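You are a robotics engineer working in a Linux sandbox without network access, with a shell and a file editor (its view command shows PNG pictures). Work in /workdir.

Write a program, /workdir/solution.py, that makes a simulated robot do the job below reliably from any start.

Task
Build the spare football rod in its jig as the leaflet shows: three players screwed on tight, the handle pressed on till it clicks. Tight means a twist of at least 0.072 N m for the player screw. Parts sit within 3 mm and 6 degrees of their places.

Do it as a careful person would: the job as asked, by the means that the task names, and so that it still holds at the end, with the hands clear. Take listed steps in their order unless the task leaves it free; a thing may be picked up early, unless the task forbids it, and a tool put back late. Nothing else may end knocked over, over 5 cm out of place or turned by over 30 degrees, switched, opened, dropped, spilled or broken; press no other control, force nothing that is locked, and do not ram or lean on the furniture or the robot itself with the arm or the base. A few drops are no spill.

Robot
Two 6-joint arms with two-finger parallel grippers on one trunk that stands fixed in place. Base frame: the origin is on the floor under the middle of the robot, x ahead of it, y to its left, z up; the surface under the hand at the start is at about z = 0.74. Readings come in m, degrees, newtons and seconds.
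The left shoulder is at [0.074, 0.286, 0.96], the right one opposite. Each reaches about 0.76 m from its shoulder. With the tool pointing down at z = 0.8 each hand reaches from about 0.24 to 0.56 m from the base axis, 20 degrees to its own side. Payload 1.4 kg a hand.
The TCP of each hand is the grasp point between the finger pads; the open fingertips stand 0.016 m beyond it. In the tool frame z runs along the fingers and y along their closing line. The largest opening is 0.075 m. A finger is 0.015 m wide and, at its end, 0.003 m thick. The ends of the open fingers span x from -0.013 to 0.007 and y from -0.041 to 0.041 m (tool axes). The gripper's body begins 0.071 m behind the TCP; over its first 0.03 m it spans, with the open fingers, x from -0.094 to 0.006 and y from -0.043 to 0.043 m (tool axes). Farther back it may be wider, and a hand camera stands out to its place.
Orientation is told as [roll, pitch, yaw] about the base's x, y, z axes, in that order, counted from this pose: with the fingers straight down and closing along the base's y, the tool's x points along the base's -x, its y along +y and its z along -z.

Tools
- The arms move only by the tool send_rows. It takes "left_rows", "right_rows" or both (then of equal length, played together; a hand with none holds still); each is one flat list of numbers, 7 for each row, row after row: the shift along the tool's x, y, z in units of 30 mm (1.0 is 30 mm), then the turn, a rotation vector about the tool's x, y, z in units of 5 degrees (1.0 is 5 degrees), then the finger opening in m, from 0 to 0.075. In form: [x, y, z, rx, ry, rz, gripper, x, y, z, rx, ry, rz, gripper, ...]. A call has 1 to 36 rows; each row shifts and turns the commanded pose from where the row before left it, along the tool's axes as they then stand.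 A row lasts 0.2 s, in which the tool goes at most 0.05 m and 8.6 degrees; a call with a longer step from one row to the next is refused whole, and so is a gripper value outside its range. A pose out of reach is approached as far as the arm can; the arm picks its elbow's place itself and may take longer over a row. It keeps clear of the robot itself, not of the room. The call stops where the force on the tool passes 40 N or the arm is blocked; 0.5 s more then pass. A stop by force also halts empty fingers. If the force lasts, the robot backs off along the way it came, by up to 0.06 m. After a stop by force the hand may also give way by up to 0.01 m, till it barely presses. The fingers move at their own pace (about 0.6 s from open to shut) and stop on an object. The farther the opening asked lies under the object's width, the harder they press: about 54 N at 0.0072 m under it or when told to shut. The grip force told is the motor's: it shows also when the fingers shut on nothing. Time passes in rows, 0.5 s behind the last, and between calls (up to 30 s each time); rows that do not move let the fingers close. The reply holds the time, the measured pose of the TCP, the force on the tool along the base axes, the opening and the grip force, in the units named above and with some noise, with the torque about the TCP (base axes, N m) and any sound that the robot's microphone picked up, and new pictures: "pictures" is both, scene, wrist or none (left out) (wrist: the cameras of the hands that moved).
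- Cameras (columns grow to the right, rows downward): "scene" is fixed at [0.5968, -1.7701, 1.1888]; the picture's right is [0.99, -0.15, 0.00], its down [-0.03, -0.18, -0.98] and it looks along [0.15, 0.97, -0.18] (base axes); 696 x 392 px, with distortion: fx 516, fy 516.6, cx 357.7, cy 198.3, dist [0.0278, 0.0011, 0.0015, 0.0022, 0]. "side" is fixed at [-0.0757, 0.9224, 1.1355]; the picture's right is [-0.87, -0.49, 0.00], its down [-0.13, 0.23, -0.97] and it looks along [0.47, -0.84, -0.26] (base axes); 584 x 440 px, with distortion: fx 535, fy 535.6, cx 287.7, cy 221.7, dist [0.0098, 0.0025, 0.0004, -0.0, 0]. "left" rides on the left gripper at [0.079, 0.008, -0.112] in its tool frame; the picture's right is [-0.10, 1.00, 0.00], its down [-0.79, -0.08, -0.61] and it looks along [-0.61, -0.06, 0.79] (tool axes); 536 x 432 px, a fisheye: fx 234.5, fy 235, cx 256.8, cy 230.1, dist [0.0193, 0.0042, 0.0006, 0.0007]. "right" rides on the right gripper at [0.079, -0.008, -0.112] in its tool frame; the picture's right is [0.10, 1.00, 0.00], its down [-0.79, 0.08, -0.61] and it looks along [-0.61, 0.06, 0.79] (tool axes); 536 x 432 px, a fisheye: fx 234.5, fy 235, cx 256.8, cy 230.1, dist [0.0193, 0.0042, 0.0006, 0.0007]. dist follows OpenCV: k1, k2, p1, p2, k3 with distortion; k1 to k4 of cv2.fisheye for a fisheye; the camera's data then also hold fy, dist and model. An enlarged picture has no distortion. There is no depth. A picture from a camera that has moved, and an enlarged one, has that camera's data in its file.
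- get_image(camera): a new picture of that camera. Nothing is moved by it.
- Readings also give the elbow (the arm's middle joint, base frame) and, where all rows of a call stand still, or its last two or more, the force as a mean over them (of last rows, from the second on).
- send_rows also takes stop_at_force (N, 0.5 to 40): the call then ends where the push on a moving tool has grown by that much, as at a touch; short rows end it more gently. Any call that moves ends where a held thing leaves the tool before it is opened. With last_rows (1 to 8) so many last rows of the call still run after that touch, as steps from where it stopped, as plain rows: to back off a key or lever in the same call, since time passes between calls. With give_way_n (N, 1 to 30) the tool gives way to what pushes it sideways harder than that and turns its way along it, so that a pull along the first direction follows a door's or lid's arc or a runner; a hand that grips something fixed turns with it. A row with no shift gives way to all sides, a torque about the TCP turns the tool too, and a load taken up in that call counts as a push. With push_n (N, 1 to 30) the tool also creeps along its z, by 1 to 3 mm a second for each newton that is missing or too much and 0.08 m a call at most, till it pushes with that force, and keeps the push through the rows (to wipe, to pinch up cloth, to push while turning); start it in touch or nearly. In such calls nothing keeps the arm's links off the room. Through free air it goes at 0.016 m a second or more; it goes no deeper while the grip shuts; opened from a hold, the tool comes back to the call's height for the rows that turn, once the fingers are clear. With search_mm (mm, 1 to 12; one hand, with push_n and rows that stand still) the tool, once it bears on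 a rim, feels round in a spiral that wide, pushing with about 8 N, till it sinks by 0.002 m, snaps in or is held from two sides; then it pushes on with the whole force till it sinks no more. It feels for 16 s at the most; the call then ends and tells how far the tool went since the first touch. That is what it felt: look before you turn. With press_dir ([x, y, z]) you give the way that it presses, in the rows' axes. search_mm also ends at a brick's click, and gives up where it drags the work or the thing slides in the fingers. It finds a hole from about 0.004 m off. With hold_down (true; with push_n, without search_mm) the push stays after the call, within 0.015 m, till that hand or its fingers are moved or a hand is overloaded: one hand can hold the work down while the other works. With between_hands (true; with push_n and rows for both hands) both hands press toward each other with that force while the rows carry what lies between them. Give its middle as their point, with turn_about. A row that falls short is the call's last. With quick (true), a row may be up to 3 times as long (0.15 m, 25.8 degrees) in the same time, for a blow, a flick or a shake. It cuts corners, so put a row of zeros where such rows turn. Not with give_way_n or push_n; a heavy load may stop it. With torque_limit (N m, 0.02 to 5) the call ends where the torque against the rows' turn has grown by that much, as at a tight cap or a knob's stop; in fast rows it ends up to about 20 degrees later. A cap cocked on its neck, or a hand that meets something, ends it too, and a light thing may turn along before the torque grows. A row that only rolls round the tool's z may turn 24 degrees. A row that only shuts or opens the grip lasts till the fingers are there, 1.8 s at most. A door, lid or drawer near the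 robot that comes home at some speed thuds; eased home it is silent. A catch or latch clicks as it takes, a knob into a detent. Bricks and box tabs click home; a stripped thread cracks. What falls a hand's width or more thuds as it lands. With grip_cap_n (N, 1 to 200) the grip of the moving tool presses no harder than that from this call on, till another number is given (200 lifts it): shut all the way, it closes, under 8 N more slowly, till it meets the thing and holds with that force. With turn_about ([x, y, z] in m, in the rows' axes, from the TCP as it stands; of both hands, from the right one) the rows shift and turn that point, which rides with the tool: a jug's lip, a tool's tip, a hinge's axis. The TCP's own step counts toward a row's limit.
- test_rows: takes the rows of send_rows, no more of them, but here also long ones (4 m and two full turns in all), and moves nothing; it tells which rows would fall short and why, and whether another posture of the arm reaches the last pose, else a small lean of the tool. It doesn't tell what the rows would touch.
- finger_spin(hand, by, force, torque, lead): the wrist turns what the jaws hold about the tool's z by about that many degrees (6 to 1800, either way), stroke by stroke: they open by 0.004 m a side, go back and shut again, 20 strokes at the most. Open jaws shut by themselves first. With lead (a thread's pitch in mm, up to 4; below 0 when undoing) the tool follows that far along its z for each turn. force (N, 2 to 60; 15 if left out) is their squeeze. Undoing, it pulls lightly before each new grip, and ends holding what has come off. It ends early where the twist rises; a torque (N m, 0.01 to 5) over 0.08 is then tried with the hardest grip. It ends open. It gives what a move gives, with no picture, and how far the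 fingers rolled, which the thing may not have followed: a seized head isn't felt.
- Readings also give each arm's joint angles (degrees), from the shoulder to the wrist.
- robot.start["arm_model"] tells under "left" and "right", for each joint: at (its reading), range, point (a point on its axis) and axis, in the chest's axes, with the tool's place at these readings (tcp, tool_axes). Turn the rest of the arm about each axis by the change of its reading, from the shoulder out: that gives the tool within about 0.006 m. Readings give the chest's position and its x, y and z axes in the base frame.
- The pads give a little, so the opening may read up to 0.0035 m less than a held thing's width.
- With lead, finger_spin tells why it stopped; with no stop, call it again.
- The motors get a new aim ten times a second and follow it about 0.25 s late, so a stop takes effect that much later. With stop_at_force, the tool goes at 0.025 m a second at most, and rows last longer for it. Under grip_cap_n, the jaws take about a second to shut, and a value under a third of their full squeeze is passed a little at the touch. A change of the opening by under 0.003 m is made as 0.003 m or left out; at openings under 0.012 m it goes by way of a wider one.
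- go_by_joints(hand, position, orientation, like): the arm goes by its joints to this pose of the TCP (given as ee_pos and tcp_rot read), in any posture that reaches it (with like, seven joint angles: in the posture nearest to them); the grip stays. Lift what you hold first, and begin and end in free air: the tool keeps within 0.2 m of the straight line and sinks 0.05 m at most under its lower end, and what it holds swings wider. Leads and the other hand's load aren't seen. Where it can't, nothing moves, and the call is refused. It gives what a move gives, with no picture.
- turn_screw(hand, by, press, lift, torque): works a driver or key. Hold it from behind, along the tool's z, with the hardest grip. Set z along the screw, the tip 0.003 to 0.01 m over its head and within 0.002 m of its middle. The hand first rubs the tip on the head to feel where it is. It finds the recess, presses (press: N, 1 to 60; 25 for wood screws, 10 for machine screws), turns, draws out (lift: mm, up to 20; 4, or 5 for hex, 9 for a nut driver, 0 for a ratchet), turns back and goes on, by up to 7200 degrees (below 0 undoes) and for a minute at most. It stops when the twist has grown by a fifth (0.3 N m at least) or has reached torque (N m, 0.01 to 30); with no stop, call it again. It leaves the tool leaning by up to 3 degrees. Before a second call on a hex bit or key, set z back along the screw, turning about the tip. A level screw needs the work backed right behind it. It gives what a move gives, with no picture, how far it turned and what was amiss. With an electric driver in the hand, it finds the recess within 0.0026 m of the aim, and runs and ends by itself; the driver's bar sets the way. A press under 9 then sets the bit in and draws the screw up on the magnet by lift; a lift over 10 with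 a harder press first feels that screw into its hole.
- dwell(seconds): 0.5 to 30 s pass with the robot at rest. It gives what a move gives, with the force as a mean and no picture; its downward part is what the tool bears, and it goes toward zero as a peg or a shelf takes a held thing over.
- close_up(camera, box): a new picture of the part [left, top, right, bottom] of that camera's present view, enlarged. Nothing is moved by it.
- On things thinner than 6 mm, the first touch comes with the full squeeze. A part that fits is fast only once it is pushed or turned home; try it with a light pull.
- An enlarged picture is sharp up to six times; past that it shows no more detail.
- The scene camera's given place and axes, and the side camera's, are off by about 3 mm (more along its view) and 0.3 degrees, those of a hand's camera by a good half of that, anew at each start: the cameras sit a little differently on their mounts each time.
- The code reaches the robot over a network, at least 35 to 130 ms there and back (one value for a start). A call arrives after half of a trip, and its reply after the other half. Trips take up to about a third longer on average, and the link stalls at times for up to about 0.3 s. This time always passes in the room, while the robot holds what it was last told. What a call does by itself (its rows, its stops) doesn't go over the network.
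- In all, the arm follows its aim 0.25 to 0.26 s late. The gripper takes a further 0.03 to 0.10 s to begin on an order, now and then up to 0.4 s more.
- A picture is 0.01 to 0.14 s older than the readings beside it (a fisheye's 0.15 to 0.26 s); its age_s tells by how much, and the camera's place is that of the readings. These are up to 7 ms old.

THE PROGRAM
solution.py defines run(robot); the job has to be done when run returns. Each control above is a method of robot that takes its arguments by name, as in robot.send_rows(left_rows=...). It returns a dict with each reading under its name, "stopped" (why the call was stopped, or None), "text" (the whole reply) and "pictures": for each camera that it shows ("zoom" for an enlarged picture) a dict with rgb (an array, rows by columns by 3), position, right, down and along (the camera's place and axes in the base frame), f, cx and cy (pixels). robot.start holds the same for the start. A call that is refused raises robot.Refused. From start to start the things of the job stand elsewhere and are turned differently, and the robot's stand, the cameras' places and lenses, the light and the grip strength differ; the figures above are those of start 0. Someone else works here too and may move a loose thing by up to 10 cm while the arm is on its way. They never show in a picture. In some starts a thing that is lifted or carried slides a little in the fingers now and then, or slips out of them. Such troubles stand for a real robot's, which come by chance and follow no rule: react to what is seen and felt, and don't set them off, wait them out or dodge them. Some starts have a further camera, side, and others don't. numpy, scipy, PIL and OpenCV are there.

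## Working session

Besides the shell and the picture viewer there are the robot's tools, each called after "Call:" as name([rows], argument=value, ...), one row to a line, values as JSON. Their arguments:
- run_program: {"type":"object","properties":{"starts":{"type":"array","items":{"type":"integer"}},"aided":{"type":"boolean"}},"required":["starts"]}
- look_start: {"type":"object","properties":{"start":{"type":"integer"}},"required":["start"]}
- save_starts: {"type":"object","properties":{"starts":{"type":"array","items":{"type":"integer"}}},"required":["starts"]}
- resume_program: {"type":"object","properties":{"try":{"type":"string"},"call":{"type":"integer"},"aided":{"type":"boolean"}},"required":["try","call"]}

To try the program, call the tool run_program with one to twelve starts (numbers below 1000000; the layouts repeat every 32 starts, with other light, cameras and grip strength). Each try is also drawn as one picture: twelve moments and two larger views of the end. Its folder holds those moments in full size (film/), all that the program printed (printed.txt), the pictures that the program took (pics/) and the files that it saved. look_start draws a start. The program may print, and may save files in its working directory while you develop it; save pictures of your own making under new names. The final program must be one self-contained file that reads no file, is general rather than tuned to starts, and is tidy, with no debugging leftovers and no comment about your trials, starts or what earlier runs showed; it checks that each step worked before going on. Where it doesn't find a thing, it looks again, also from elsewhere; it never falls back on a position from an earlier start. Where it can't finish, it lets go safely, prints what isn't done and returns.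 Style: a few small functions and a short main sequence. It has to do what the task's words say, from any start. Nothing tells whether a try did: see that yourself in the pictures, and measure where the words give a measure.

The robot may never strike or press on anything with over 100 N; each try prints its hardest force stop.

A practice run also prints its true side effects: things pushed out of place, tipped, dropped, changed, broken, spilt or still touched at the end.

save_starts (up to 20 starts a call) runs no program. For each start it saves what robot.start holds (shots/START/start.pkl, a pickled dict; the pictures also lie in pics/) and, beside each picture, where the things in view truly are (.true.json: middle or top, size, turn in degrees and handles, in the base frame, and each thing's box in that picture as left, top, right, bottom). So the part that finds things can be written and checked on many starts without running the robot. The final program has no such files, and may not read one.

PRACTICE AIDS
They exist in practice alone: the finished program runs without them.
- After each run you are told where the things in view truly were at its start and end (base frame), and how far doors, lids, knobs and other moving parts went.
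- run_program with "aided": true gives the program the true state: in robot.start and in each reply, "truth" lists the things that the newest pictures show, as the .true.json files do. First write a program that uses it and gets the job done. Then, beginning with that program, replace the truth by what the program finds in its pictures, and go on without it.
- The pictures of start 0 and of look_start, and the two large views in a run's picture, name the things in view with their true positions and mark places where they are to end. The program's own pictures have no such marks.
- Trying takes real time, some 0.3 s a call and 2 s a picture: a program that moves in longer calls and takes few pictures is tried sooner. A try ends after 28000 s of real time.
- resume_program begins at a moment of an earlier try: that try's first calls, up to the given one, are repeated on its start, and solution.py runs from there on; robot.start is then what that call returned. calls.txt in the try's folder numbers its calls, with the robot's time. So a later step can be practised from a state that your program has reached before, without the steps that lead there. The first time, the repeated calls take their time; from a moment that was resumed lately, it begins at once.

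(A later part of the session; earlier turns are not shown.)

```bash
cd /workdir; cat src/e_bench.py src/f_find.py
```

```text
# ---------------------------------------------------------------- the bench and the ways over it

ABOVE, LEFT, RIGHT, NEARSIDE = (0, -15), (-70, 20), (70, 20), (0, 25)


class Thing:
    def __init__(self, shape, T):
        self.shape, self.T, self.placed, self.troubles, self.shunned = shape, T, False, 0, []

    def __iter__(self):
        return iter((self.shape, self.T))

    def boxes(self):
        return [apply(self.T, list(itertools.product(*solid.T))) for solid in self.shape.solids]

    def skin(self):
        return np.vstack([grid(*solid, 0.012) for solid in self.shape.solids])


class Relief:
    """How high things stand over each mm of the table, with three widths of margin."""
    CORNER, SIZE = np.array([-0.45, -0.85]), np.array([900, 1700])

    def __init__(self, things):
        top = np.full(self.SIZE, TABLE - 1.5 * MM, np.float32)
        for box in sorted((box for thing in things for box in thing.boxes()), key=lambda box: box[:, 2].max()):
            cv2.fillConvexPoly(top, cv2.convexHull(self.cell(box)[:, ::-1].astype(np.int32)), box[:, 2].max())
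        self.tight, self.easy, self.wide = (cv2.dilate(top, np.ones((n, n), np.uint8)) for n in (2, 7, 25))
        self.wide += 6 * MM

    def cell(self, points):
        return np.clip((points[..., :2] - self.CORNER) / MM + 0.5, 0, self.SIZE - 1).astype(int)

    def room(self, heights, points):
        """How far each set of points stays above the things."""
        cell = self.cell(points)
        return (points[..., 2] - heights[cell[..., 0], cell[..., 1]]).min(-1)

    def admits(self, arm, q, opening, heights, load=None, margin=0):
        """Whether the arm is in reach and clear at each of these readings; the fingertips and their load keep over `heights`."""
        fine = arm.reaches(q)
        tool, chain = arm.at(q[fine]), frames(q[fine] + arm.error[OFFSET])
        opening, margin = (np.broadcast_to(value, fine.shape)[fine] for value in (opening, margin))
        over_shanks = self.easy if heights is self.tight else self.wide
        parts = [(over, finger(side, opening[:, None, None], part)) for over, part in ((heights, BLADE), (over_shanks, SHANK)) for side in (1, -1)]
        parts += [(self.wide, WRIST)] + ([] if load is None else [(heights, load)])
        room = [self.room(over, apply(tool, part)) for over, part in parts]
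        room += [self.room(self.wide, apply(link, part) + arm.error[BASE]) for link, part in zip(chain[2:], (FOREARM, WRIST_MOTOR))]
        fine[fine] = np.min(room, 0) > margin
        return fine


class Bench:
    """The two arms and all that is known to be on the table."""

    def __init__(self, robot):
        self.arms = [Arm(robot, 'left'), Arm(robot, 'right')]
        self.things, self.doubtful, self.done, self.busy, self.surveys = [], [], set(), None, 0
        self.sides, self.rng = [ABOVE, RIGHT, LEFT, NEARSIDE], np.random.default_rng(0)
        self.jig, self.unseen = self.add(JIG, np.eye(4)), self.add(UNSEEN, shift(z=TABLE))

    def add(self, shape, T):
        self.things.append(Thing(shape, T))
        return self.things[-1]

    def all(self, shape):
        return [thing for thing in self.things if thing.shape is shape]

    def loose(self, shape):
        return [thing for thing in self.all(shape) if not thing.placed]

    def lacks(self, shape):
        return len(self.all(shape)) < (3 if shape in (BACK, FRONT, SCREW) else 1)

    def but(self, *skip):
        return [thing for thing in self.things if thing not in skip]

    def travel(self, arm, *goals):
        """Takes the arm to the first of these readings to which there is a clear way; the other arm makes room."""
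        for other in self.arms:
            if other is not arm and not other.parked:
                self.park(other)
        self.route(arm, goals)
        arm.parked = False

    def park(self, arm):
        self.route(arm, [np.array([55 * arm.side, 0, 105, 75, 0, 0.0])])
        arm.parked = True

    def route(self, arm, goals):
        relief, up = Relief(self.but(arm.held)), np.array([0, -1, 0, 0.5, 0, 0])
        load = apply(arm.hold, arm.held.skin()) if arm.held else None
        for goal, size in itertools.product(goals, (0, 2, 4, 7, 11, 16, 24, 34)):
            detours = size * (up + 0.45 * self.rng.normal(size=(24, 2, 6)) * (np.arange(24) > 0)[:, None, None])
            for detour in detours[:1 if size == 0 else None]:
                corners = [arm.q, *(detour + [arm.q, goal]), goal]
                way = np.vstack([np.linspace(a, b, int(np.abs((b - a) / STRIDE).max()) + 2)[1:] for a, b in zip(corners, corners[1:])])
                out = np.minimum(*(apart(forward(way), forward(q))[0] for q in (arm.q, goal)))
                middle, margin = out > 0.02, np.clip(0.4 * (out - 0.03), 0, 0.022)
                if (relief.admits(arm, way[middle], arm.width, relief.wide, load, margin[middle]).all()
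                        and relief.admits(arm, way[:-1][~middle[:-1]][1:], arm.width, relief.tight, load).all()):
                    with contextlib.suppress(OutOfReach):
                        return arm.follow(np.vstack([way[1:-1:2], goal]))
                    break
        raise Trouble('no clear way was found')

    def fix(self, arm, view):
        return arm.fix(view, self.but(self.jig, self.unseen))

    def look_at(self, point, distance, radius, side=ABOVE, arms=None):
        """An enlarged view round a point, from as near as an arm gets to that `side`: the hand's yaw and tilt."""
        relief, best = Relief(self.things), []
        for farther, arm in itertools.product((0, 0.05, 0.11), arms or self.arms):
            bearing = np.degrees(np.arctan2(*(point - arm.error[BASE])[1::-1]))
            yaw, tilt = (a.ravel() for a in np.meshgrid(np.arange(-90, 91, 15.0), np.arange(-20, 51, 5.0)))
            hands = hand_at(np.zeros(3), bearing + yaw, tilt)
            sight = apply(hands, CAMERA + np.linspace(0, distance + farther, 60)[:, None] * unit((-0.27, 0, 1)))
            hands, sight = pose(p=point - sight[:, -1]) @ hands, sight + point - sight[:, -1:]
            q = arm.joints(hands)
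            cost = np.abs(tilt - side[1]) + 0.15 * np.abs(yaw - side[0]) + 8 * arm.parked + 500 * farther
            hidden = relief.room(relief.wide - 6 * MM, np.where(sight[..., 2:] > point[2] + 0.018, sight, sight[:, :1]))
            cost += np.clip(-hidden / MM * 3, 0, 30) + 1000 * ~(relief.admits(arm, q, arm.width, relief.wide) & (spare(q) > 4))
            best.append((cost.min(), q[np.argsort(cost)[:min(8, np.sum(cost < 1000))]], arm))
        cost, q, arm = min(best, key=lambda b: b[0])
        if cost > 1000:
            raise Trouble('no arm can look there')
        self.travel(arm, *q)
        view = arm.look(round_about(point, radius))
        self.fix(arm, view)
        return view


# ---------------------------------------------------------------- finding things

def find_jig(arm, view):
    """Matches a plan of the board, light wood with dark nests, for each likely error of the camera's axes."""
    step, eye = 3 * MM, view.eye
    corner = np.array([-0.105, -0.25])
    x, y = np.meshgrid(np.arange(corner[0], 0.065, step), np.arange(corner[1], 0.305, step), indexing='ij')
    board = np.full(x.shape, 0.4, np.float32)
    for (low, high), shade in [(JIG.solids[-2], 1)] + [(solid, 0) for solid in JIG.dark]:
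        board[(x > low[0] - MM) & (x < high[0] + MM) & (y > low[1] - MM) & (y < high[1] + MM)] = shade
    board -= cv2.GaussianBlur(board, (0, 0), 8)
    best = []
    for angles in itertools.product((-5, -2.5, 0, 2.5, 5), (-5, -2.5, 0, 2.5, 5), (-8, -4, 0, 4, 8)):
        view.eye = pose(Rotation.from_euler('xyz', angles, degrees=True).as_matrix() @ eye[:3, :3], eye[:3, 3])
        points, colour, seen = view.plan(corner - (0.15, 0.25), (0.2, 0.55), BOARD + 4 * MM, step)
        wood = np.log(np.maximum(colour[..., 0] - 0.5 * colour[..., 2], 0) + 20)
        wood = (wood - cv2.GaussianBlur(wood * seen, (0, 0), 8) / (cv2.GaussianBlur(seen * np.float32(1), (0, 0), 8) + 1e-3)) * seen
        match = cv2.matchTemplate(wood.astype(np.float32), board, cv2.TM_CCOEFF_NORMED)
        off = np.linalg.norm(points[:match.shape[0], :match.shape[1], :2] - corner, axis=-1)
        match[off > 0.07 + 3 * arm.unsure[0, 0] ** 0.5] = -1
        place = points[np.unravel_index(match.argmax(), match.shape)][:2] - corner
        best.append((match.max(), eye @ inv(view.eye) @ shift(*place)))
    view.eye = eye
    return any(arm.fix(view, guess=guess, unsure=doubt(4, 1.5)) for _, guess in sorted(best, key=lambda b: -b[0])[:3])


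def ramp(value, low, high):
    return np.clip((value - low) / (high - low), 0, 1)


def marks(view):
    """How blue, wooden, orange, red and rough each pixel is."""
    size = max(1.0, view.lens['f'] * -view.eye[2, 2] / (view.eye[2, 3] - TABLE) / 1900)
    log = np.log(cv2.GaussianBlur(view.rgb, (0, 0), 0.8 * size ** 0.5) + 12)
    warm, green, light = log[..., 0] - log[..., 2], log[..., 1] - (log[..., 0] + log[..., 2]) / 2, log.mean(-1)
    grey = (np.abs(warm) < 0.2) & (np.abs(green) < 0.1) & (light > np.median(light) - 0.4)
    warm, green, light = (value - np.median(value[grey]) for value in (warm, green, light))
    rough = cv2.GaussianBlur(np.abs(light - cv2.GaussianBlur(light, (0, 0), 2 * size ** 0.5)), (0, 0), 1.5 * size)
    rough = ramp(rough - 2 * np.median(rough), 0.01 / size, 0.055 / size)
    red = ramp(-green, 0.15, 0.3)
    return dict(blue=ramp(-warm, 0.3, 0.55), wood=ramp(warm, 0.07, 0.16) * (1 - red), orange=ramp(warm, 0.45, 0.65) * (1 - red),
                red=red, rough=cv2.morphologyEx(rough, cv2.MORPH_CLOSE, np.ones((int(4 * size) | 1,) * 2)))


def lying(height, pitch=0):
    return shift(z=TABLE + height * MM) @ turn(Y, pitch)


# For each kind: how it lies on the table, the heights at which it is sought, and the patches
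# (mark, from x, to x, half width, weight) of its look from above; later patches are painted over earlier ones.
HALF_LOOK = [('blue', -85, 30, 24, -0.7), ('blue', -22, 17, 15, 1), ('blue', -61, -37, 8, 1)]
LOOKS = {
    BACK: (lying(14), (11,), HALF_LOOK),
    FRONT: (lying(0), (11,), HALF_LOOK),
    HANDLE: (lying(15.5), (16,), [('orange', -62, 62, 27, -0.7), ('orange', -50, 50, 15, 1)]),
    SCREWDRIVER: (lying(15), (18,), [('red', -60, 65, 24, -0.3), ('red', -48, -26, 15, 1), ('red', 34, 54, 10, 1), ('rough', 62, 150, 3, 1)]),
    SCREW_BLOCK: (lying(20), (20,), [('wood', -30, 30, 60, -0.4), ('wood', -20, 20, 50, 1), ('rough', -23, 23, 53, 3), ('rough', -17, 17, 47, 0)]),
    TOOL_BLOCK: (lying(70), (0, 70), [('wood', -62, 62, 45, -0.7), ('wood', -52, 52, 35, 1), ('red', -40, 52, 30, 1)]),
    RESTING_ROD: (lying(22), (22,), [('rough', -345, 285, 14, -0.5), ('rough', -330, 270, 8, 1), ('red', -285, -275, 8, 20)]),
    LEAFLET: (lying(0), (2,), [('rough', -14, 0, 210, -0.5), ('rough', -2, 3, 210, 1)]),
    SCREW: (shift(x=-15 * MM) @ lying(4.8, 4.35), (3.5,), [('rough', -21, 22, 10, -0.4), ('rough', -29, -19, 5, -1), ('rough', 20, 30, 5, -1),
                                                           ('rough', -15, 16, 3.5, 1), ('rough', -15.5, -10, 5.5, 1)]),
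}


def plan_of(views, mark, low, high, heights, step, hidden, floor=TABLE):
    """The mean of a mark over the views, as seen from above; what the `hidden` things cover is left out."""
    x, y = np.meshgrid(np.arange(low[0], high[0], step), np.arange(low[1], high[1], step), indexing='ij')
    total, weight = np.zeros(x.shape), np.full(x.shape, 0.01)
    for view in views:
        view.marks = view.marks or marks(view)
        bare = view.without(hidden, floor)
        pixels = [view.project(np.stack([x, y, np.full(x.shape, floor + z * MM)], -1)) for z in heights]
        seen = np.all([bare.sees(p) for p in pixels], 0) / ((x - view.eye[0, 3]) ** 2 + (y - view.eye[1, 3]) ** 2 + 0.01) ** 2
        total += seen * np.min([sample(view.marks[mark], p) for p in pixels], 0)
        weight += seen
    return (total / weight * (x > NEAR[0]) * (y > NEAR[1]) * (y < FAR[1])).astype(np.float32)


def spot(views, shape, low, high, hidden=(), headings=range(0, 360, 8), step=1.5 * MM, count=1, floor=TABLE):
    """The likeliest places of a thing that lies on the floor between two corners, with their scores (1 is a full match)."""
    origin, heights, patches = LOOKS[shape]
    corners = np.array([(x, y, 0) for _, a, b, w, _ in patches for x in (a, b) for y in (w, -w)]) * MM
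    reach = np.ceil(np.abs(apply(turn(Z, list(headings)), corners)).max((0, 1))[:2] / step).astype(int)
    plans = {mark: plan_of(views, mark, low - reach * step, high + reach * step, heights, step, hidden, floor) for mark in {p[0] for p in patches}}
    cells = np.stack(np.meshgrid(*(np.arange(-n, n + 1) * step / MM for n in reach), indexing='ij'), -1)
    best = way = -1.0
    for angle in headings:
        x, y = np.moveaxis(cells @ turn(Z, angle)[:2, :2], -1, 0)
        paint = {mark: np.zeros(x.shape, np.float32) for mark in plans}
        for mark, a, b, w, weight in patches:
            paint[mark] += (weight - paint[mark]) * np.clip(0.5 + np.minimum(np.minimum(x - a, b - x), w - np.abs(y)) * MM / step, 0, 1)
        score = sum(cv2.matchTemplate(plans[mark], paint[mark], cv2.TM_CCORR) for mark in plans) / sum(p[p > 0].sum() for p in paint.values())
        way, best = np.where(score > best, angle, way), np.maximum(score, best)
    found = []
    for _ in range(count):
        cell = np.unravel_index(best.argmax(), best.shape)
        place = shift(*(low + np.array(cell) * step), floor - TABLE) @ turn(Z, way[cell])
        found.append((best[cell], place @ origin))
        cv2.fillConvexPoly(best, cv2.convexHull(((apply(place, corners)[:, 1::-1] - low[::-1]) / step).astype(np.int32)), -1)
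    return found


def calibrate(bench):
    """Finds the jig, and lets each arm learn its errors from several views of it."""
    left, right = bench.arms
    if not find_jig(left, left.look()):
        raise Trouble('the jig was not found')
    right.error[BASE] = left.error[BASE] + np.subtract(SHOULDERS['right'], SHOULDERS['left'])
    right.unsure[BASE, BASE] = left.unsure[BASE, BASE] + np.eye(3) * 0.006 ** 2
    find_jig(right, right.look())
    for arm in bench.arms:
        arm.find_fingers()
        for y, side in ((0.19, ABOVE), (0.05, RIGHT), (0.15, LEFT), (0.1, ABOVE)):
            bench.look_at(np.array([-0.02, arm.side * y, BOARD]), 0.22, 0.12, side, [arm])
        arm.find_fingers()


def refine(bench, view, thing, unsure):
    """Fits a thing's outline near where it is thought to be; says whether it is there."""
    T, share, _ = fit(view, thing.shape, thing.T, unsure, bench.but(thing, bench.unseen))
    note('refine', view, thing, T, share)
    if share > 0.5:
        thing.T = T
    return share > 0.5


def shows_bore(bench, view, handle, T):
    """Whether the end that a handle at T turns to x has the bore, which is shaded unevenly; None if that end does not show."""
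    face = apply(T, 50 * MM * X + np.arange(1, 10)[:, None, None] * MM * turn(X, np.arange(0, 360, 10.0))[:, :3, 1])
    pixels = view.project(face)
    if unit(view.eye[:3, 3] - face[0, 0]) @ T[:3, 0] > 0.3 and view.without(bench.but(handle, bench.unseen)).sees(pixels).all():
        light = np.log(sample(cv2.GaussianBlur(view.rgb, (0, 0), 1), pixels).mean(-1) + 12)
        note('bore', np.ptp(np.percentile(light, (8, 92))))
        return bool(np.ptp(np.percentile(light, (8, 92))) > 0.3)


def find_bore(bench, handle):
    """Looks at an end of the handle to learn which way round it lies; if neither shows, the way to the rod will tell."""
    for side, way in itertools.product((ABOVE, LEFT, RIGHT, NEARSIDE), (0, 180)):
        with contextlib.suppress(Trouble):
            view = bench.look_at(apply(handle.T @ turn(Z, way), 0.09 * X), 0.17, 0.07, side)
            found = refine(bench, view, handle, doubt((3, 3, 1.5), (10, 1, 3)))
            bore = shows_bore(bench, view, handle, handle.T @ turn(Z, way)) if found else None
            if bore is not None:
                handle.T = handle.T @ turn(Z, way + 180 * (not bore))
                return


def find_near(bench, view, thing, radius, turned=180, others=()):
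    """Seeks a thing within the radius of where it was, on the table or on the board; gives its score, or 0 if it is not there."""
    place, small, hidden = thing.T @ inv(LOOKS[thing.shape][0]), thing.shape is SCREW, bench.but(thing, bench.unseen) + list(others)
    floors = [(TABLE, NEAR - 0.01, FAR), (BOARD, BOARD_NEAR, BOARD_FAR)][::-1 if place[2, 3] > 0.02 else 1]
    for floor, low, high in floors[:1 if radius < 0.05 else 2]:
        low, high = np.maximum(place[:2, 3] - radius, low), np.minimum(place[:2, 3] + radius, high)
        headings = heading(place) + np.arange(-turned, turned + 1, 4 if small else 8)
        if (high > low + 2 * MM).all():
            (score, T), = spot([view], thing.shape, low, high, hidden, headings, (0.5 if small else 1.5) * MM, 1, floor)
            note('near', view, thing, T, score)
            if score > (0.5 if turned > 90 else 0.4):
                thing.T = T @ turn(Z, 180 * (thing.shape is HANDLE and T[:3, 0] @ thing.T[:3, 0] < 0))
                return score * (small or refine(bench, view, thing, doubt((3, 3, 1.5), (10 if thing.shape is HANDLE else 1, 1, 5))))
    return 0


def find_halves(bench, views):
    """A front has a light stripe where a back is blue."""
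    for score, T in spot(views, BACK, NEAR, FAR, bench.things, count=6):
        stripe = apply(T, -16 * MM * X)[:2]
        front = plan_of(views, 'blue', stripe - 2 * MM, stripe + 3 * MM, (13,), MM, ()).mean() < 0.75
        shape, T = (FRONT, T @ shift(z=-14 * MM)) if front else (BACK, T)
        if score > 0.45 and bench.lacks(shape):
            bench.add(shape, T)


def find_block(bench, views, shape):
    """Of the places that look like a block, takes the one where most of its outline shows in the three best views."""
    found = []
    for headings in ((0,), (90,), range(0, 180, 3)):
        for _, T in spot(views, shape, NEAR, FAR, bench.things, headings, count=3):
            best = sorted(views, key=lambda view: len(outline(view, shape, T, bench.things)[0]))[-3:]
            fits = [fit(view, shape, T, doubt((10, 10, 1), (0.5, 0.5, 5)), bench.things)[:2] for view in best]
            found.append((np.mean([share for _, share in fits]), max(fits[::-1], key=lambda f: f[1])[0]))
    share, T = max(found, key=lambda f: f[0])
    note('block', place_text(T), share)
    if share > 0.75 - 0.1 * bench.surveys:
        bench.add(shape, T)


def find_fixtures(bench, views):
    """Finds the rod in its rest, the leaflet behind it, and the tools' blocks."""
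    if bench.lacks(LEAFLET):
        (_, T), = spot(views, RESTING_ROD, np.array([0.05, -0.15]), np.array([0.25, 0.25]), bench.things, np.arange(75, 105, 0.5))
        bench.add(RESTING_ROD, T)
        (_, T), = spot(views, LEAFLET, np.array([T[0, 3] + 0.03, -0.16]), np.array([0.3, 0.1]), bench.things, range(-16, 17))
        bench.add(LEAFLET, T)
    for shape in filter(bench.lacks, (TOOL_BLOCK, SCREW_BLOCK)):
        find_block(bench, views, shape)


def find_screws(bench, views):
    """Looks closely at each place that may hold a screw, and keeps the likeliest; one that gave trouble counts for less."""
    wanted, found = 3 - len(bench.all(SCREW)), []
    for rough, T in spot(views, SCREW, NEAR, FAR, bench.things, step=MM, count=8):
        screw = Thing(SCREW, T)
        if rough > 0.25 and sum(score > 0.7 for score, _ in found) < wanted:
            with contextlib.suppress(Trouble):
                view = bench.look_at(apply(T, 15 * MM * X), 0.2, 0.055)
                score = find_near(bench, view, screw, 0.02, others=[other for _, other in found])
                found += [(score - 0.3 * any(apart(screw.T, place)[0] < 0.03 for place in bench.doubtful), screw)] if score else []
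    bench.things += [screw for _, screw in sorted(found, key=lambda f: -f[0])[:wanted]]


def find_on_board(bench):
    """Looks the jig's board over for parts that have fallen on it."""
    for y in NESTS:
        view = bench.look_at(np.array([-0.02, y, BOARD]), 0.25, 0.12, bench.sides[0])
        for shape in filter(bench.lacks, (BACK, FRONT, HANDLE, SCREW)):
            thing = Thing(shape, shift(-0.02, y, BOARD - TABLE) @ LOOKS[shape][0])
            if find_near(bench, view, thing, 0.11):
                bench.things.append(thing)


def survey(bench):
    """Looks the table over, each time from another side, and adds what it shows beyond the things that are known."""
    tiles = ((-.16, -.55), (.02, -.58), (.06, -.45), (-.16, -.35), (-.02, -.33), (.15, -.35), (.15, -.15), (-.16, -.15),
             (-.16, .05), (.15, .05), (.15, .25), (-.16, .25), (-.16, .42), (.06, .42))
    views = [bench.look_at(np.array([x, y, TABLE]), 0.3, 0.125, bench.sides[0]) for x, y in tiles]
    bench.sides, bench.surveys = bench.sides[1:] + bench.sides[:1], bench.surveys + 1
    bench.things = bench.but(bench.unseen)
    find_halves(bench, views)
    for shape in filter(bench.lacks, (HANDLE, SCREWDRIVER)):
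        (score, T), = spot(views, shape, NEAR, FAR, bench.things, range(0, 360, 3))
        if score > 0.5:
            bench.add(shape, T)
    find_fixtures(bench, views)
    if bench.lacks(TOOL_BLOCK) or bench.lacks(SCREW_BLOCK):
        bench.things.append(bench.unseen)
        raise Trouble("the tools' blocks were not found")
    find_screws(bench, views)
```

```bash
cd /workdir; cat src/g_carry.py src/i_main.py
```

```text
# ---------------------------------------------------------------- taking things and putting them down

HOVER = 30 * MM


class Grips:
    """Ways to hold a thing: the tool's `poses` in the thing's frame, the same once the jaws have `shut`, the `widths`
    between the pads, the `openings` on the way in and what each `costs`. Only the `fine` ones serve to build with."""

    def __init__(self, shape, *families):
        low, high = np.swapaxes(shape.solids, 0, 1) + [[[-MM]], [[MM]]]
        rows = [row for row in itertools.chain(*families)
                for points in [apply(row[0], np.vstack([finger(side, row[3], BLADE) for side in (1, -1)]))[:, None]]
                if not ((points > low) & (points < high)).all(-1).any()]
        self.poses, self.shut, self.widths, self.openings, self.costs, self.fine = map(np.array, zip(*rows))


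def flat_grips(x, low, width, yaws, skews, tilts, leans, fine):
    """Grips across a thing at x that keep the fingertips over the height `low`."""
    for yaw, skew, tilt, lean, gap in itertools.product(yaws, skews, tilts, leans, (16, 8)):
        sine, cosine = np.abs(np.sin(np.radians([skew, tilt, lean]))), np.cos(np.radians(skew))
        opening = (width + gap + 16 * sine[0]) / cosine + 12 * sine[2]
        tip = np.array([x, 0, low + 6 * sine[1] + opening / 2 * sine[2]]) * MM
        cost = abs(tilt - tilts[0]) / 10 + abs(lean) / 3 + abs(skew) / 5 + (gap < 10) * 2 + (not fine) * 2
        yield hand_at(tip, yaw + skew, tilt, lean), hand_at(tip, yaw, tilt, lean), width * MM, min(opening, 75) * MM, cost, fine


def half_grips(shape, low, tips, *more):
    tilts, skews = (5, -20, -10, 0, 10, 15, 20, 25, 30, 35, 40, 45), (0, 15, -15, 30, -30)
    return Grips(shape, flat_grips(-17, tips, 30, (0, 180), (0,), tilts, (0,), True),
                 flat_grips(-16, low + 2, 30, (0, 180), skews, tilts, (0, 10, -10), False),
                 flat_grips(-50, low + 1.5, 15.7, (0, 180), skews, tilts, (0, 10, -10), False),
                 *(flat_grips(*family, (90, -90), (0,), tilts, (0,), False) for family in more))


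def rod_grips():
    for tilt, lean, depth in itertools.product((0, -10, 10, 20), range(-50, 51, 5), (8, 6.5, 5)):
        T = hand_at(-36 * MM * X, 180, tilt, lean) @ shift(z=depth * MM)
        yield T, T, 16 * MM, 24 * MM, abs(lean) / 15 + abs(tilt) / 10 - depth / 2 + 4, True


def handle_grips():
    tilts = (0, -10, 10, 20, 30)
    return Grips(HANDLE, *(flat_grips(x, -9, 31, (180,), (0,), (20, 15, 25, 10), (0,), True) for x in (18, 8)),
                 *(flat_grips(x, -9, 31, (0, 180), (0, 15, -15), tilts, (0,), False) for x in (0, -25, 25)))


def screw_grips():
    """To build with, a screw is held by its head, with its tip toward the camera and the hand leaning away from it."""
    flat = inv(lying(4.8, 4.35)) @ shift(z=TABLE)
    for tilt, gap in itertools.product((-22, -27, -16, -10, -5), (12, 7)):
        T = flat @ hand_at(2 * MM * X, 180, tilt) @ shift(x=6 * MM)
        yield T, T, 9 * MM, (9 + gap) * MM, abs(tilt + 22) / 4 + (gap < 10) * 2, True
    tilts = (0, -20, -10, 10, 20, 25, 30, 35, 40, 45)
    for family in ((2, 0, 9, (0, 180), (0, 15, -15, 30, -30), tilts, (0, 10, -10)), (15.5, 0, 31, (90, -90), (0,), tilts, (0,))):
        for T, _, *rest in flat_grips(*family, False):
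            corner = np.sign(T[2, 0]) * 5 * MM * (abs(T[2, 0]) > 0.25)
            T = flat @ pose(p=corner * unit(T[:3, 0] * (1, 1, 0))) @ T
            yield (T, T, *rest)


GRIPS = {BACK: half_grips(BACK, -14, -6, (22, -6, 28)), FRONT: half_grips(FRONT, 0, 5, (-2.5, 11, 39)),
         RESTING_ROD: Grips(RESTING_ROD, rod_grips()), SCREW: Grips(SCREW, screw_grips()), HANDLE: handle_grips()}
GRIPS[ROD] = GRIPS[RESTING_ROD]


def strain(arm, relief, tools, openings):
    """What it costs an arm to come down to each of these poses; infinite where it cannot."""
    q, above = arm.joints(tools), arm.joints(pose(p=HOVER * upward(tools)) @ tools)
    openings = np.broadcast_to(openings, tools.shape[:-2])
    cost = np.maximum(12 - np.minimum(spare(q), spare(above)), 0) / 2
    fine = (cost < 4.5) & arm.reaches(above)
    fine[fine] = relief.admits(arm, q[fine], openings[fine], relief.tight)
    cost[fine] += 5 * ~relief.admits(arm, q[fine], openings[fine], relief.easy)
    return np.where(fine, cost, np.inf)


def free_places(thing, relief):
    """Places on the table, at any heading, where the thing would lie well clear of all else."""
    x, y, yaw = np.meshgrid(np.arange(NEAR[0] + 0.03, 0.1, 0.025), np.arange(NEAR[1] + 0.1, FAR[1] - 0.08, 0.03), np.arange(0, 360, 30.0))
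    places = (shift(x, y) @ turn(Z, yaw) @ LOOKS[thing.shape][0]).reshape(-1, 4, 4)
    points = apply(places, thing.skin()[::5]) * (1, 1, 0) + (TABLE + 7 * MM) * Z
    clear = np.all([relief.room(relief.wide, points + step) > 0 for step in round_about(0, 0.008)], 0)
    return places[clear & (points[..., 0].min(-1) > NEAR[0] + 0.012)]


def plan(bench, thing, goals, later=()):
    """Chooses a thing's next move: to one of its goals, or else to a place on the table from which it can be taken
    to one. `later` are things that will be in the way by then. Gives the cost, arm, grip, place and whether it is a goal."""
    grips, now, then = GRIPS[thing.shape], Relief(bench.but(thing)), Relief(bench.but(thing) + list(later))
    arms, fine = bench.arms, np.flatnonzero(grips.fine)
    costs = grips.costs + 2 * thing.troubles * bench.rng.random(len(grips.costs))
    failed = sum(12 * (apart(thing.T @ grips.poses, tool)[1] < 18) for tool in thing.shunned)
    take = np.array([strain(arm, now, thing.T @ grips.poses, grips.openings) + costs + failed for arm in arms])
    give = np.full(take.shape + (len(goals),), np.inf)
    for k, arm in enumerate(arms):
        give[k, fine] = strain(arm, then, goals @ grips.poses[fine, None], grips.openings[fine, None])
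    direct = take[..., None] + give + (np.inf if later else 0)
    k, n, goal = np.unravel_index(direct.argmin(), direct.shape)
    best = direct.min(), arms[k], n, goals[goal], True
    if best[0] > 12 and thing.shape not in (ROD, RESTING_ROD):
        places = free_places(thing, then)
        way = 10 * (apart(places, thing.T)[0] + apart(places, goals[0])[0])
        places, way = places[np.argsort(way)[:900]], np.sort(way)[:900]
        legs = []
        for leg in (take, give.min(-1) + costs):
            pairs = [(k, n) for k in (0, 1) for n in np.argsort(leg[k])[:8] if np.isfinite(leg[k, n])]
            legs.append((pairs, np.array([strain(arms[k], then, places @ grips.shut[n], grips.openings[n]) + leg[k, n] for k, n in pairs])))
        (pairs, first), (_, second) = legs
        if len(first) and len(second):
            total = first + second.min(0) + way + 4
            pair, place = np.unravel_index(total.argmin(), total.shape)
            if total.min() < best[0]:
                best = total.min(), arms[pairs[pair][0]], pairs[pair][1], places[place], False
    return best


def handiest(bench, shape, goals):
    """The loose thing of a kind that lies in the way at its goal, or else is the easiest to bring there.
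    One that gave much trouble on the table is sought afresh."""
    doubtful = [thing for thing in bench.loose(shape) if thing.troubles > 2 and thing.T[2, 3] < -0.02]
    bench.things, bench.doubtful = bench.but(*doubtful), bench.doubtful + [thing.T for thing in doubtful]
    for look in (survey, find_on_board):
        if not bench.loose(shape):
            look(bench)
    if not bench.loose(shape):
        raise Trouble('the part was not found')
    away = {thing: apart(thing.T, goals[0])[0] for thing in bench.loose(shape)}
    return min(away, key=lambda thing: (away[thing] > 0.045, plan(bench, thing, goals)[0] + 10 * away[thing] + 3 * thing.troubles))


def is_there(bench, view, thing, radius, turned=180):
    """Finds a thing at or near its old place; one that lies on the jig may lie aslant."""
    if thing.shape in (ROD, RESTING_ROD):
        return refine(bench, view, thing, doubt((3, 3, 1.5), (0.2, 0.1, 0.3)))
    doubts = [doubt((3, 3, 1.5), (1, 1, 3))] + [doubt((6, 10, 4), (6, 4, 6))] * bool(thing.T[2, 3] > -0.01)
    near = thing.shape is not SCREW and any(refine(bench, view, thing, unsure) for unsure in doubts)
    return near or find_near(bench, view, thing, radius, turned)


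def seek(bench, thing):
    """Looks where a thing lies now: at its old place, and round it from other sides."""
    before = thing.T
    for radius, side in ((0.02, ABOVE), (0.11, ABOVE), (0.11, RIGHT), (0.11, LEFT), (0.11, NEARSIDE)):
        middle = apply(thing.T, thing.skin().mean(0))
        view = bench.look_at(middle, 0.2 + radius, (0.05 if thing.shape is SCREW else 0.1) + radius / 2, side)
        if is_there(bench, view, thing, radius):
            if apart(before, thing.T)[0] > 0.02:
                thing.shunned = []
            for block in bench.all(SCREW_BLOCK) + bench.all(TOOL_BLOCK):
                if apart(block.T, thing.T)[0] < 0.15:
                    refine(bench, view, block, doubt((4, 4, 0.5), (0.2, 0.2, 0.5)))
            return find_bore(bench, thing) if thing.shape is HANDLE else None
    bench.things.remove(thing)
    raise Trouble('it is not where it was')


def around(thing):
    return np.vstack(thing.boxes())


def check_hold(bench, arm, points, unsure):
    """Sees how the held thing sits in the hand; gives the view."""
    view = arm.look(points)
    whole = View(view.lens, view.eye) if arm.held.shape is SCREW else view
    if not any(refine(bench, whole, arm.held, unsure * size ** 2) for size in (1, 4)):
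        raise Trouble('it does not sit right in the hand')
    arm.hold = inv(arm.tool) @ arm.held.T
    return view


def sliding(arm):
    """How a thing may slide and turn between the pads."""
    between_pads = carried(shift(z=-0.01) @ arm.hold)
    return between_pads @ doubt((1.5, 0.5, 1.5), (1, 3, 1)) @ between_pads.T


def reach_for(bench, arm, thing, n):
    """Brings the open fingers round a thing, for its nth grip, looking twice on the way."""
    grips, small = GRIPS[thing.shape], thing.shape is SCREW
    grip, up = grips.poses[n], upward(thing.T @ grips.poses[n])
    bench.travel(arm, arm.joints(pose(p=HOVER * up) @ thing.T @ grip))
    arm.wide = grips.openings[n]
    arm.grip(arm.wide)
    for lift in (16 * MM, 0):
        view = arm.look(around(thing), 20)
        hidden = small and view.without(bench.but(thing)).sees(view.project(around(thing))).mean() < 0.7
        if hidden or not is_there(bench, view, thing, 0.012, 24):
            if not hidden and thing.shape not in (ROD, RESTING_ROD):
                raise Trouble('it is not where it was')
            bench.fix(arm, view)
        arm.land(pose(p=lift * up) @ thing.T @ grip, (3 if lift else 1.3) * MM, small and not lift)
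    note('grip', arm, thing, grip)
    if apart(arm.tool, thing.T @ grip)[0] > 7 * MM:
        raise Trouble('the hand does not get down to it')


def take(bench, arm, thing, n):
    """Shuts the hand on a thing that lies there, with its nth grip."""
    grips = GRIPS[thing.shape]
    grip, (under, over) = grips.poses[n], (3.7, 2) if grips.fine[n] else (6.5, 12)
    thing.shunned.append(thing.T @ grip)
    reach_for(bench, arm, thing, n)
    if thing.shape is SCREW:
        thing.T = shift(z=apply(arm.tool, TIP * Z)[2] - apply(thing.T @ grip, TIP * Z)[2]) @ thing.T
    off = untwist(inv(thing.T @ grip) @ arm.tool) * (1, 0, 1, 0, 1, 0)
    arm.grip(0)
    note('width', arm.width)
    if not -under * MM < arm.width - grips.widths[n] < over * MM:
        raise Trouble('the fingers did not shut on it')
    arm.held, arm.hold, thing.shunned = thing, inv(grips.shut[n] @ twist(off)), []
    arm.carry()


def lift(bench, arm):
    """Lifts the held thing off the table, drawing it out first if something stands over it."""
    relief, skin = Relief(bench.but(arm.held)), apply(arm.held.T, arm.held.skin())
    steps = np.vstack([np.zeros(3)] + [size * turn(Z, np.arange(0, 360, 45))[:, :3, 0] for size in (0.005, 0.01, 0.02)])
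    aside = steps[np.argmax(relief.room(relief.easy, skin + steps[:, None] + 8 * MM * Z) > 0)]
    if aside.any():
        arm.glide(pose(p=aside + MM * Z) @ arm.tool, step=0.003)
    arm.rise(HOVER * Z)


def let_go(arm, place=None):
    """Opens the hand and takes it clear; what it held then lies at `place`."""
    if place is not None:
        arm.held.T = place
    arm.held = None
    arm.send([arm.aim] * 3, arm.wide, load=np.zeros((2, 3)))
    if arm.tool[2, 3] < 0.045:
        arm.rise(HOVER * upward(arm.tool), step=0.006)


def lay(bench, arm, place):
    """Lays the held thing on the table."""
    bench.travel(arm, arm.joints(shift(z=HOVER) @ place @ inv(arm.hold)))
    arm.glide(shift(z=-1.5 * MM) @ place @ inv(arm.hold), step=0.004)
    let_go(arm, place)


def move(bench, thing, goals, later=()):
    """Takes a thing up. If the hand can then bring it to one of its goals, gives that arm and goal; else lays it handier."""
    seek(bench, thing)
    cost, arm, n, place, direct = plan(bench, thing, goals, later)
    if np.isinf(cost):
        raise Trouble('no grip was found for it')
    note('plan', arm, thing, n, place, direct, cost)
    take(bench, arm, thing, n)
    lift(bench, arm)
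    return (arm, place) if direct else lay(bench, arm, place)


def fetch(bench, shape, goals):
    """Brings a loose thing of a kind into a hand that can take it to one of its goals; gives that arm and goal."""
    thing = bench.busy = handiest(bench, shape, goals)
    for _ in range(5):
        taken = move(bench, thing, goals)
        if taken:
            return taken
    raise Trouble('it could not be taken')


def put_aside(bench, arm):
    """Lays the held thing on a free place, as flat and as low as the hand's hold on it allows."""
    thing, relief, ways = arm.held, Relief(bench.but(arm.held)), []
    places = free_places(thing, relief)
    places = places[np.argsort(apart(places, thing.T)[0])[:1500]]
    for pitch, gap in ((0, 0), (0, 5), (20, 3), (40, 3), (60, 3), (-20, 3), (0, 12)):
        tilted = places @ turn(Y, pitch)
        tilted = shift(z=TABLE + gap * MM - apply(tilted[0], thing.skin())[:, 2].min()) @ tilted
        cost = strain(arm, relief, tilted @ inv(arm.hold), arm.wide) + 20 * apart(places, thing.T)[0] + bench.rng.random(len(places))
        ways.append((cost.min() + abs(pitch) / 3 + gap, tilted[cost.argmin()], places[cost.argmin()]))
    cost, tilted, place = min(ways, key=lambda way: way[0])
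    if np.isinf(cost):
        raise Trouble('no place was found to lay it down')
    lay(bench, arm, tilted)
    thing.T = place


def free_hands(bench):
    """Lays down what a hand still holds, and takes the hands clear."""
    for arm in bench.arms:
        thing = arm.held
        if thing and arm.width < 2 * MM:
            let_go(arm, shift(*thing.T[:2, 3]) @ turn(Z, heading(thing.T)) @ LOOKS.get(thing.shape, [np.eye(4)])[0])
        elif thing and thing.shape is ROD:
            lay(bench, arm, bench.all(ROD_REST)[0].T)
        elif thing:
            if thing.T[2, 3] < 0.05:
                lift(bench, arm)
            put_aside(bench, arm)
        elif not arm.parked:
            let_go(arm)


# ---------------------------------------------------------------- the job

PLAYERS = (('left', NESTS[0]), ('right', NESTS[2]), ('middle', NESTS[1]))
STEPS = {(calibrate,): 'finding the jig', (survey,): 'finding the parts',
         **{(place_half, BACK, y): 'the %s back half' % name for name, y in PLAYERS},
         (clear_way,): 'making way for the rod', (lay_rod,): 'the rod',
         **{(place_half, FRONT, y): 'the %s front half' % name for name, y in PLAYERS},
         **{(set_screw, y): 'setting the %s screw' % name for name, y in PLAYERS},
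         **{(tighten, y): 'tightening the %s screw' % name for name, y in PLAYERS},
         (press_handle,): 'the handle'}


def attempt(bench, name, step, *arguments):
    """Tries a step; says whether it worked."""
    note('step', bench, name)
    try:
        step(bench, *arguments)
    except Trouble as trouble:
        print('%s: %s' % (name, trouble))
        note('TROUBLE', name, trouble)
        return False
    return True


def withdraw(bench):
    free_hands(bench)
    for arm in bench.arms:
        bench.park(arm)


def work(bench):
    """Goes on with the first step that is not done, till all are done or one has failed too often; gives the rest."""
    failures = collections.Counter()
    while True:
        undone = [step for step in STEPS if step not in bench.done]
        if not undone or failures[undone[0]] == 8:
            return [STEPS[step] for step in undone]
        if attempt(bench, STEPS[undone[0]], *undone[0]):
            bench.done.add(undone[0])
            continue
        failures[undone[0]] += 1
        if bench.busy:
            bench.busy.troubles += 1
        if not any(attempt(bench, 'freeing the hands', free_hands) for _ in range(4)):
            return [STEPS[step] for step in STEPS if step not in bench.done]


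def run(robot):
    bench = Bench(robot)
    undone = work(bench)
    any(attempt(bench, 'taking the hands clear', withdraw) for _ in range(3))
    print('Not done: %s.' % ', '.join(undone) if undone else 'The rod is built.')
```

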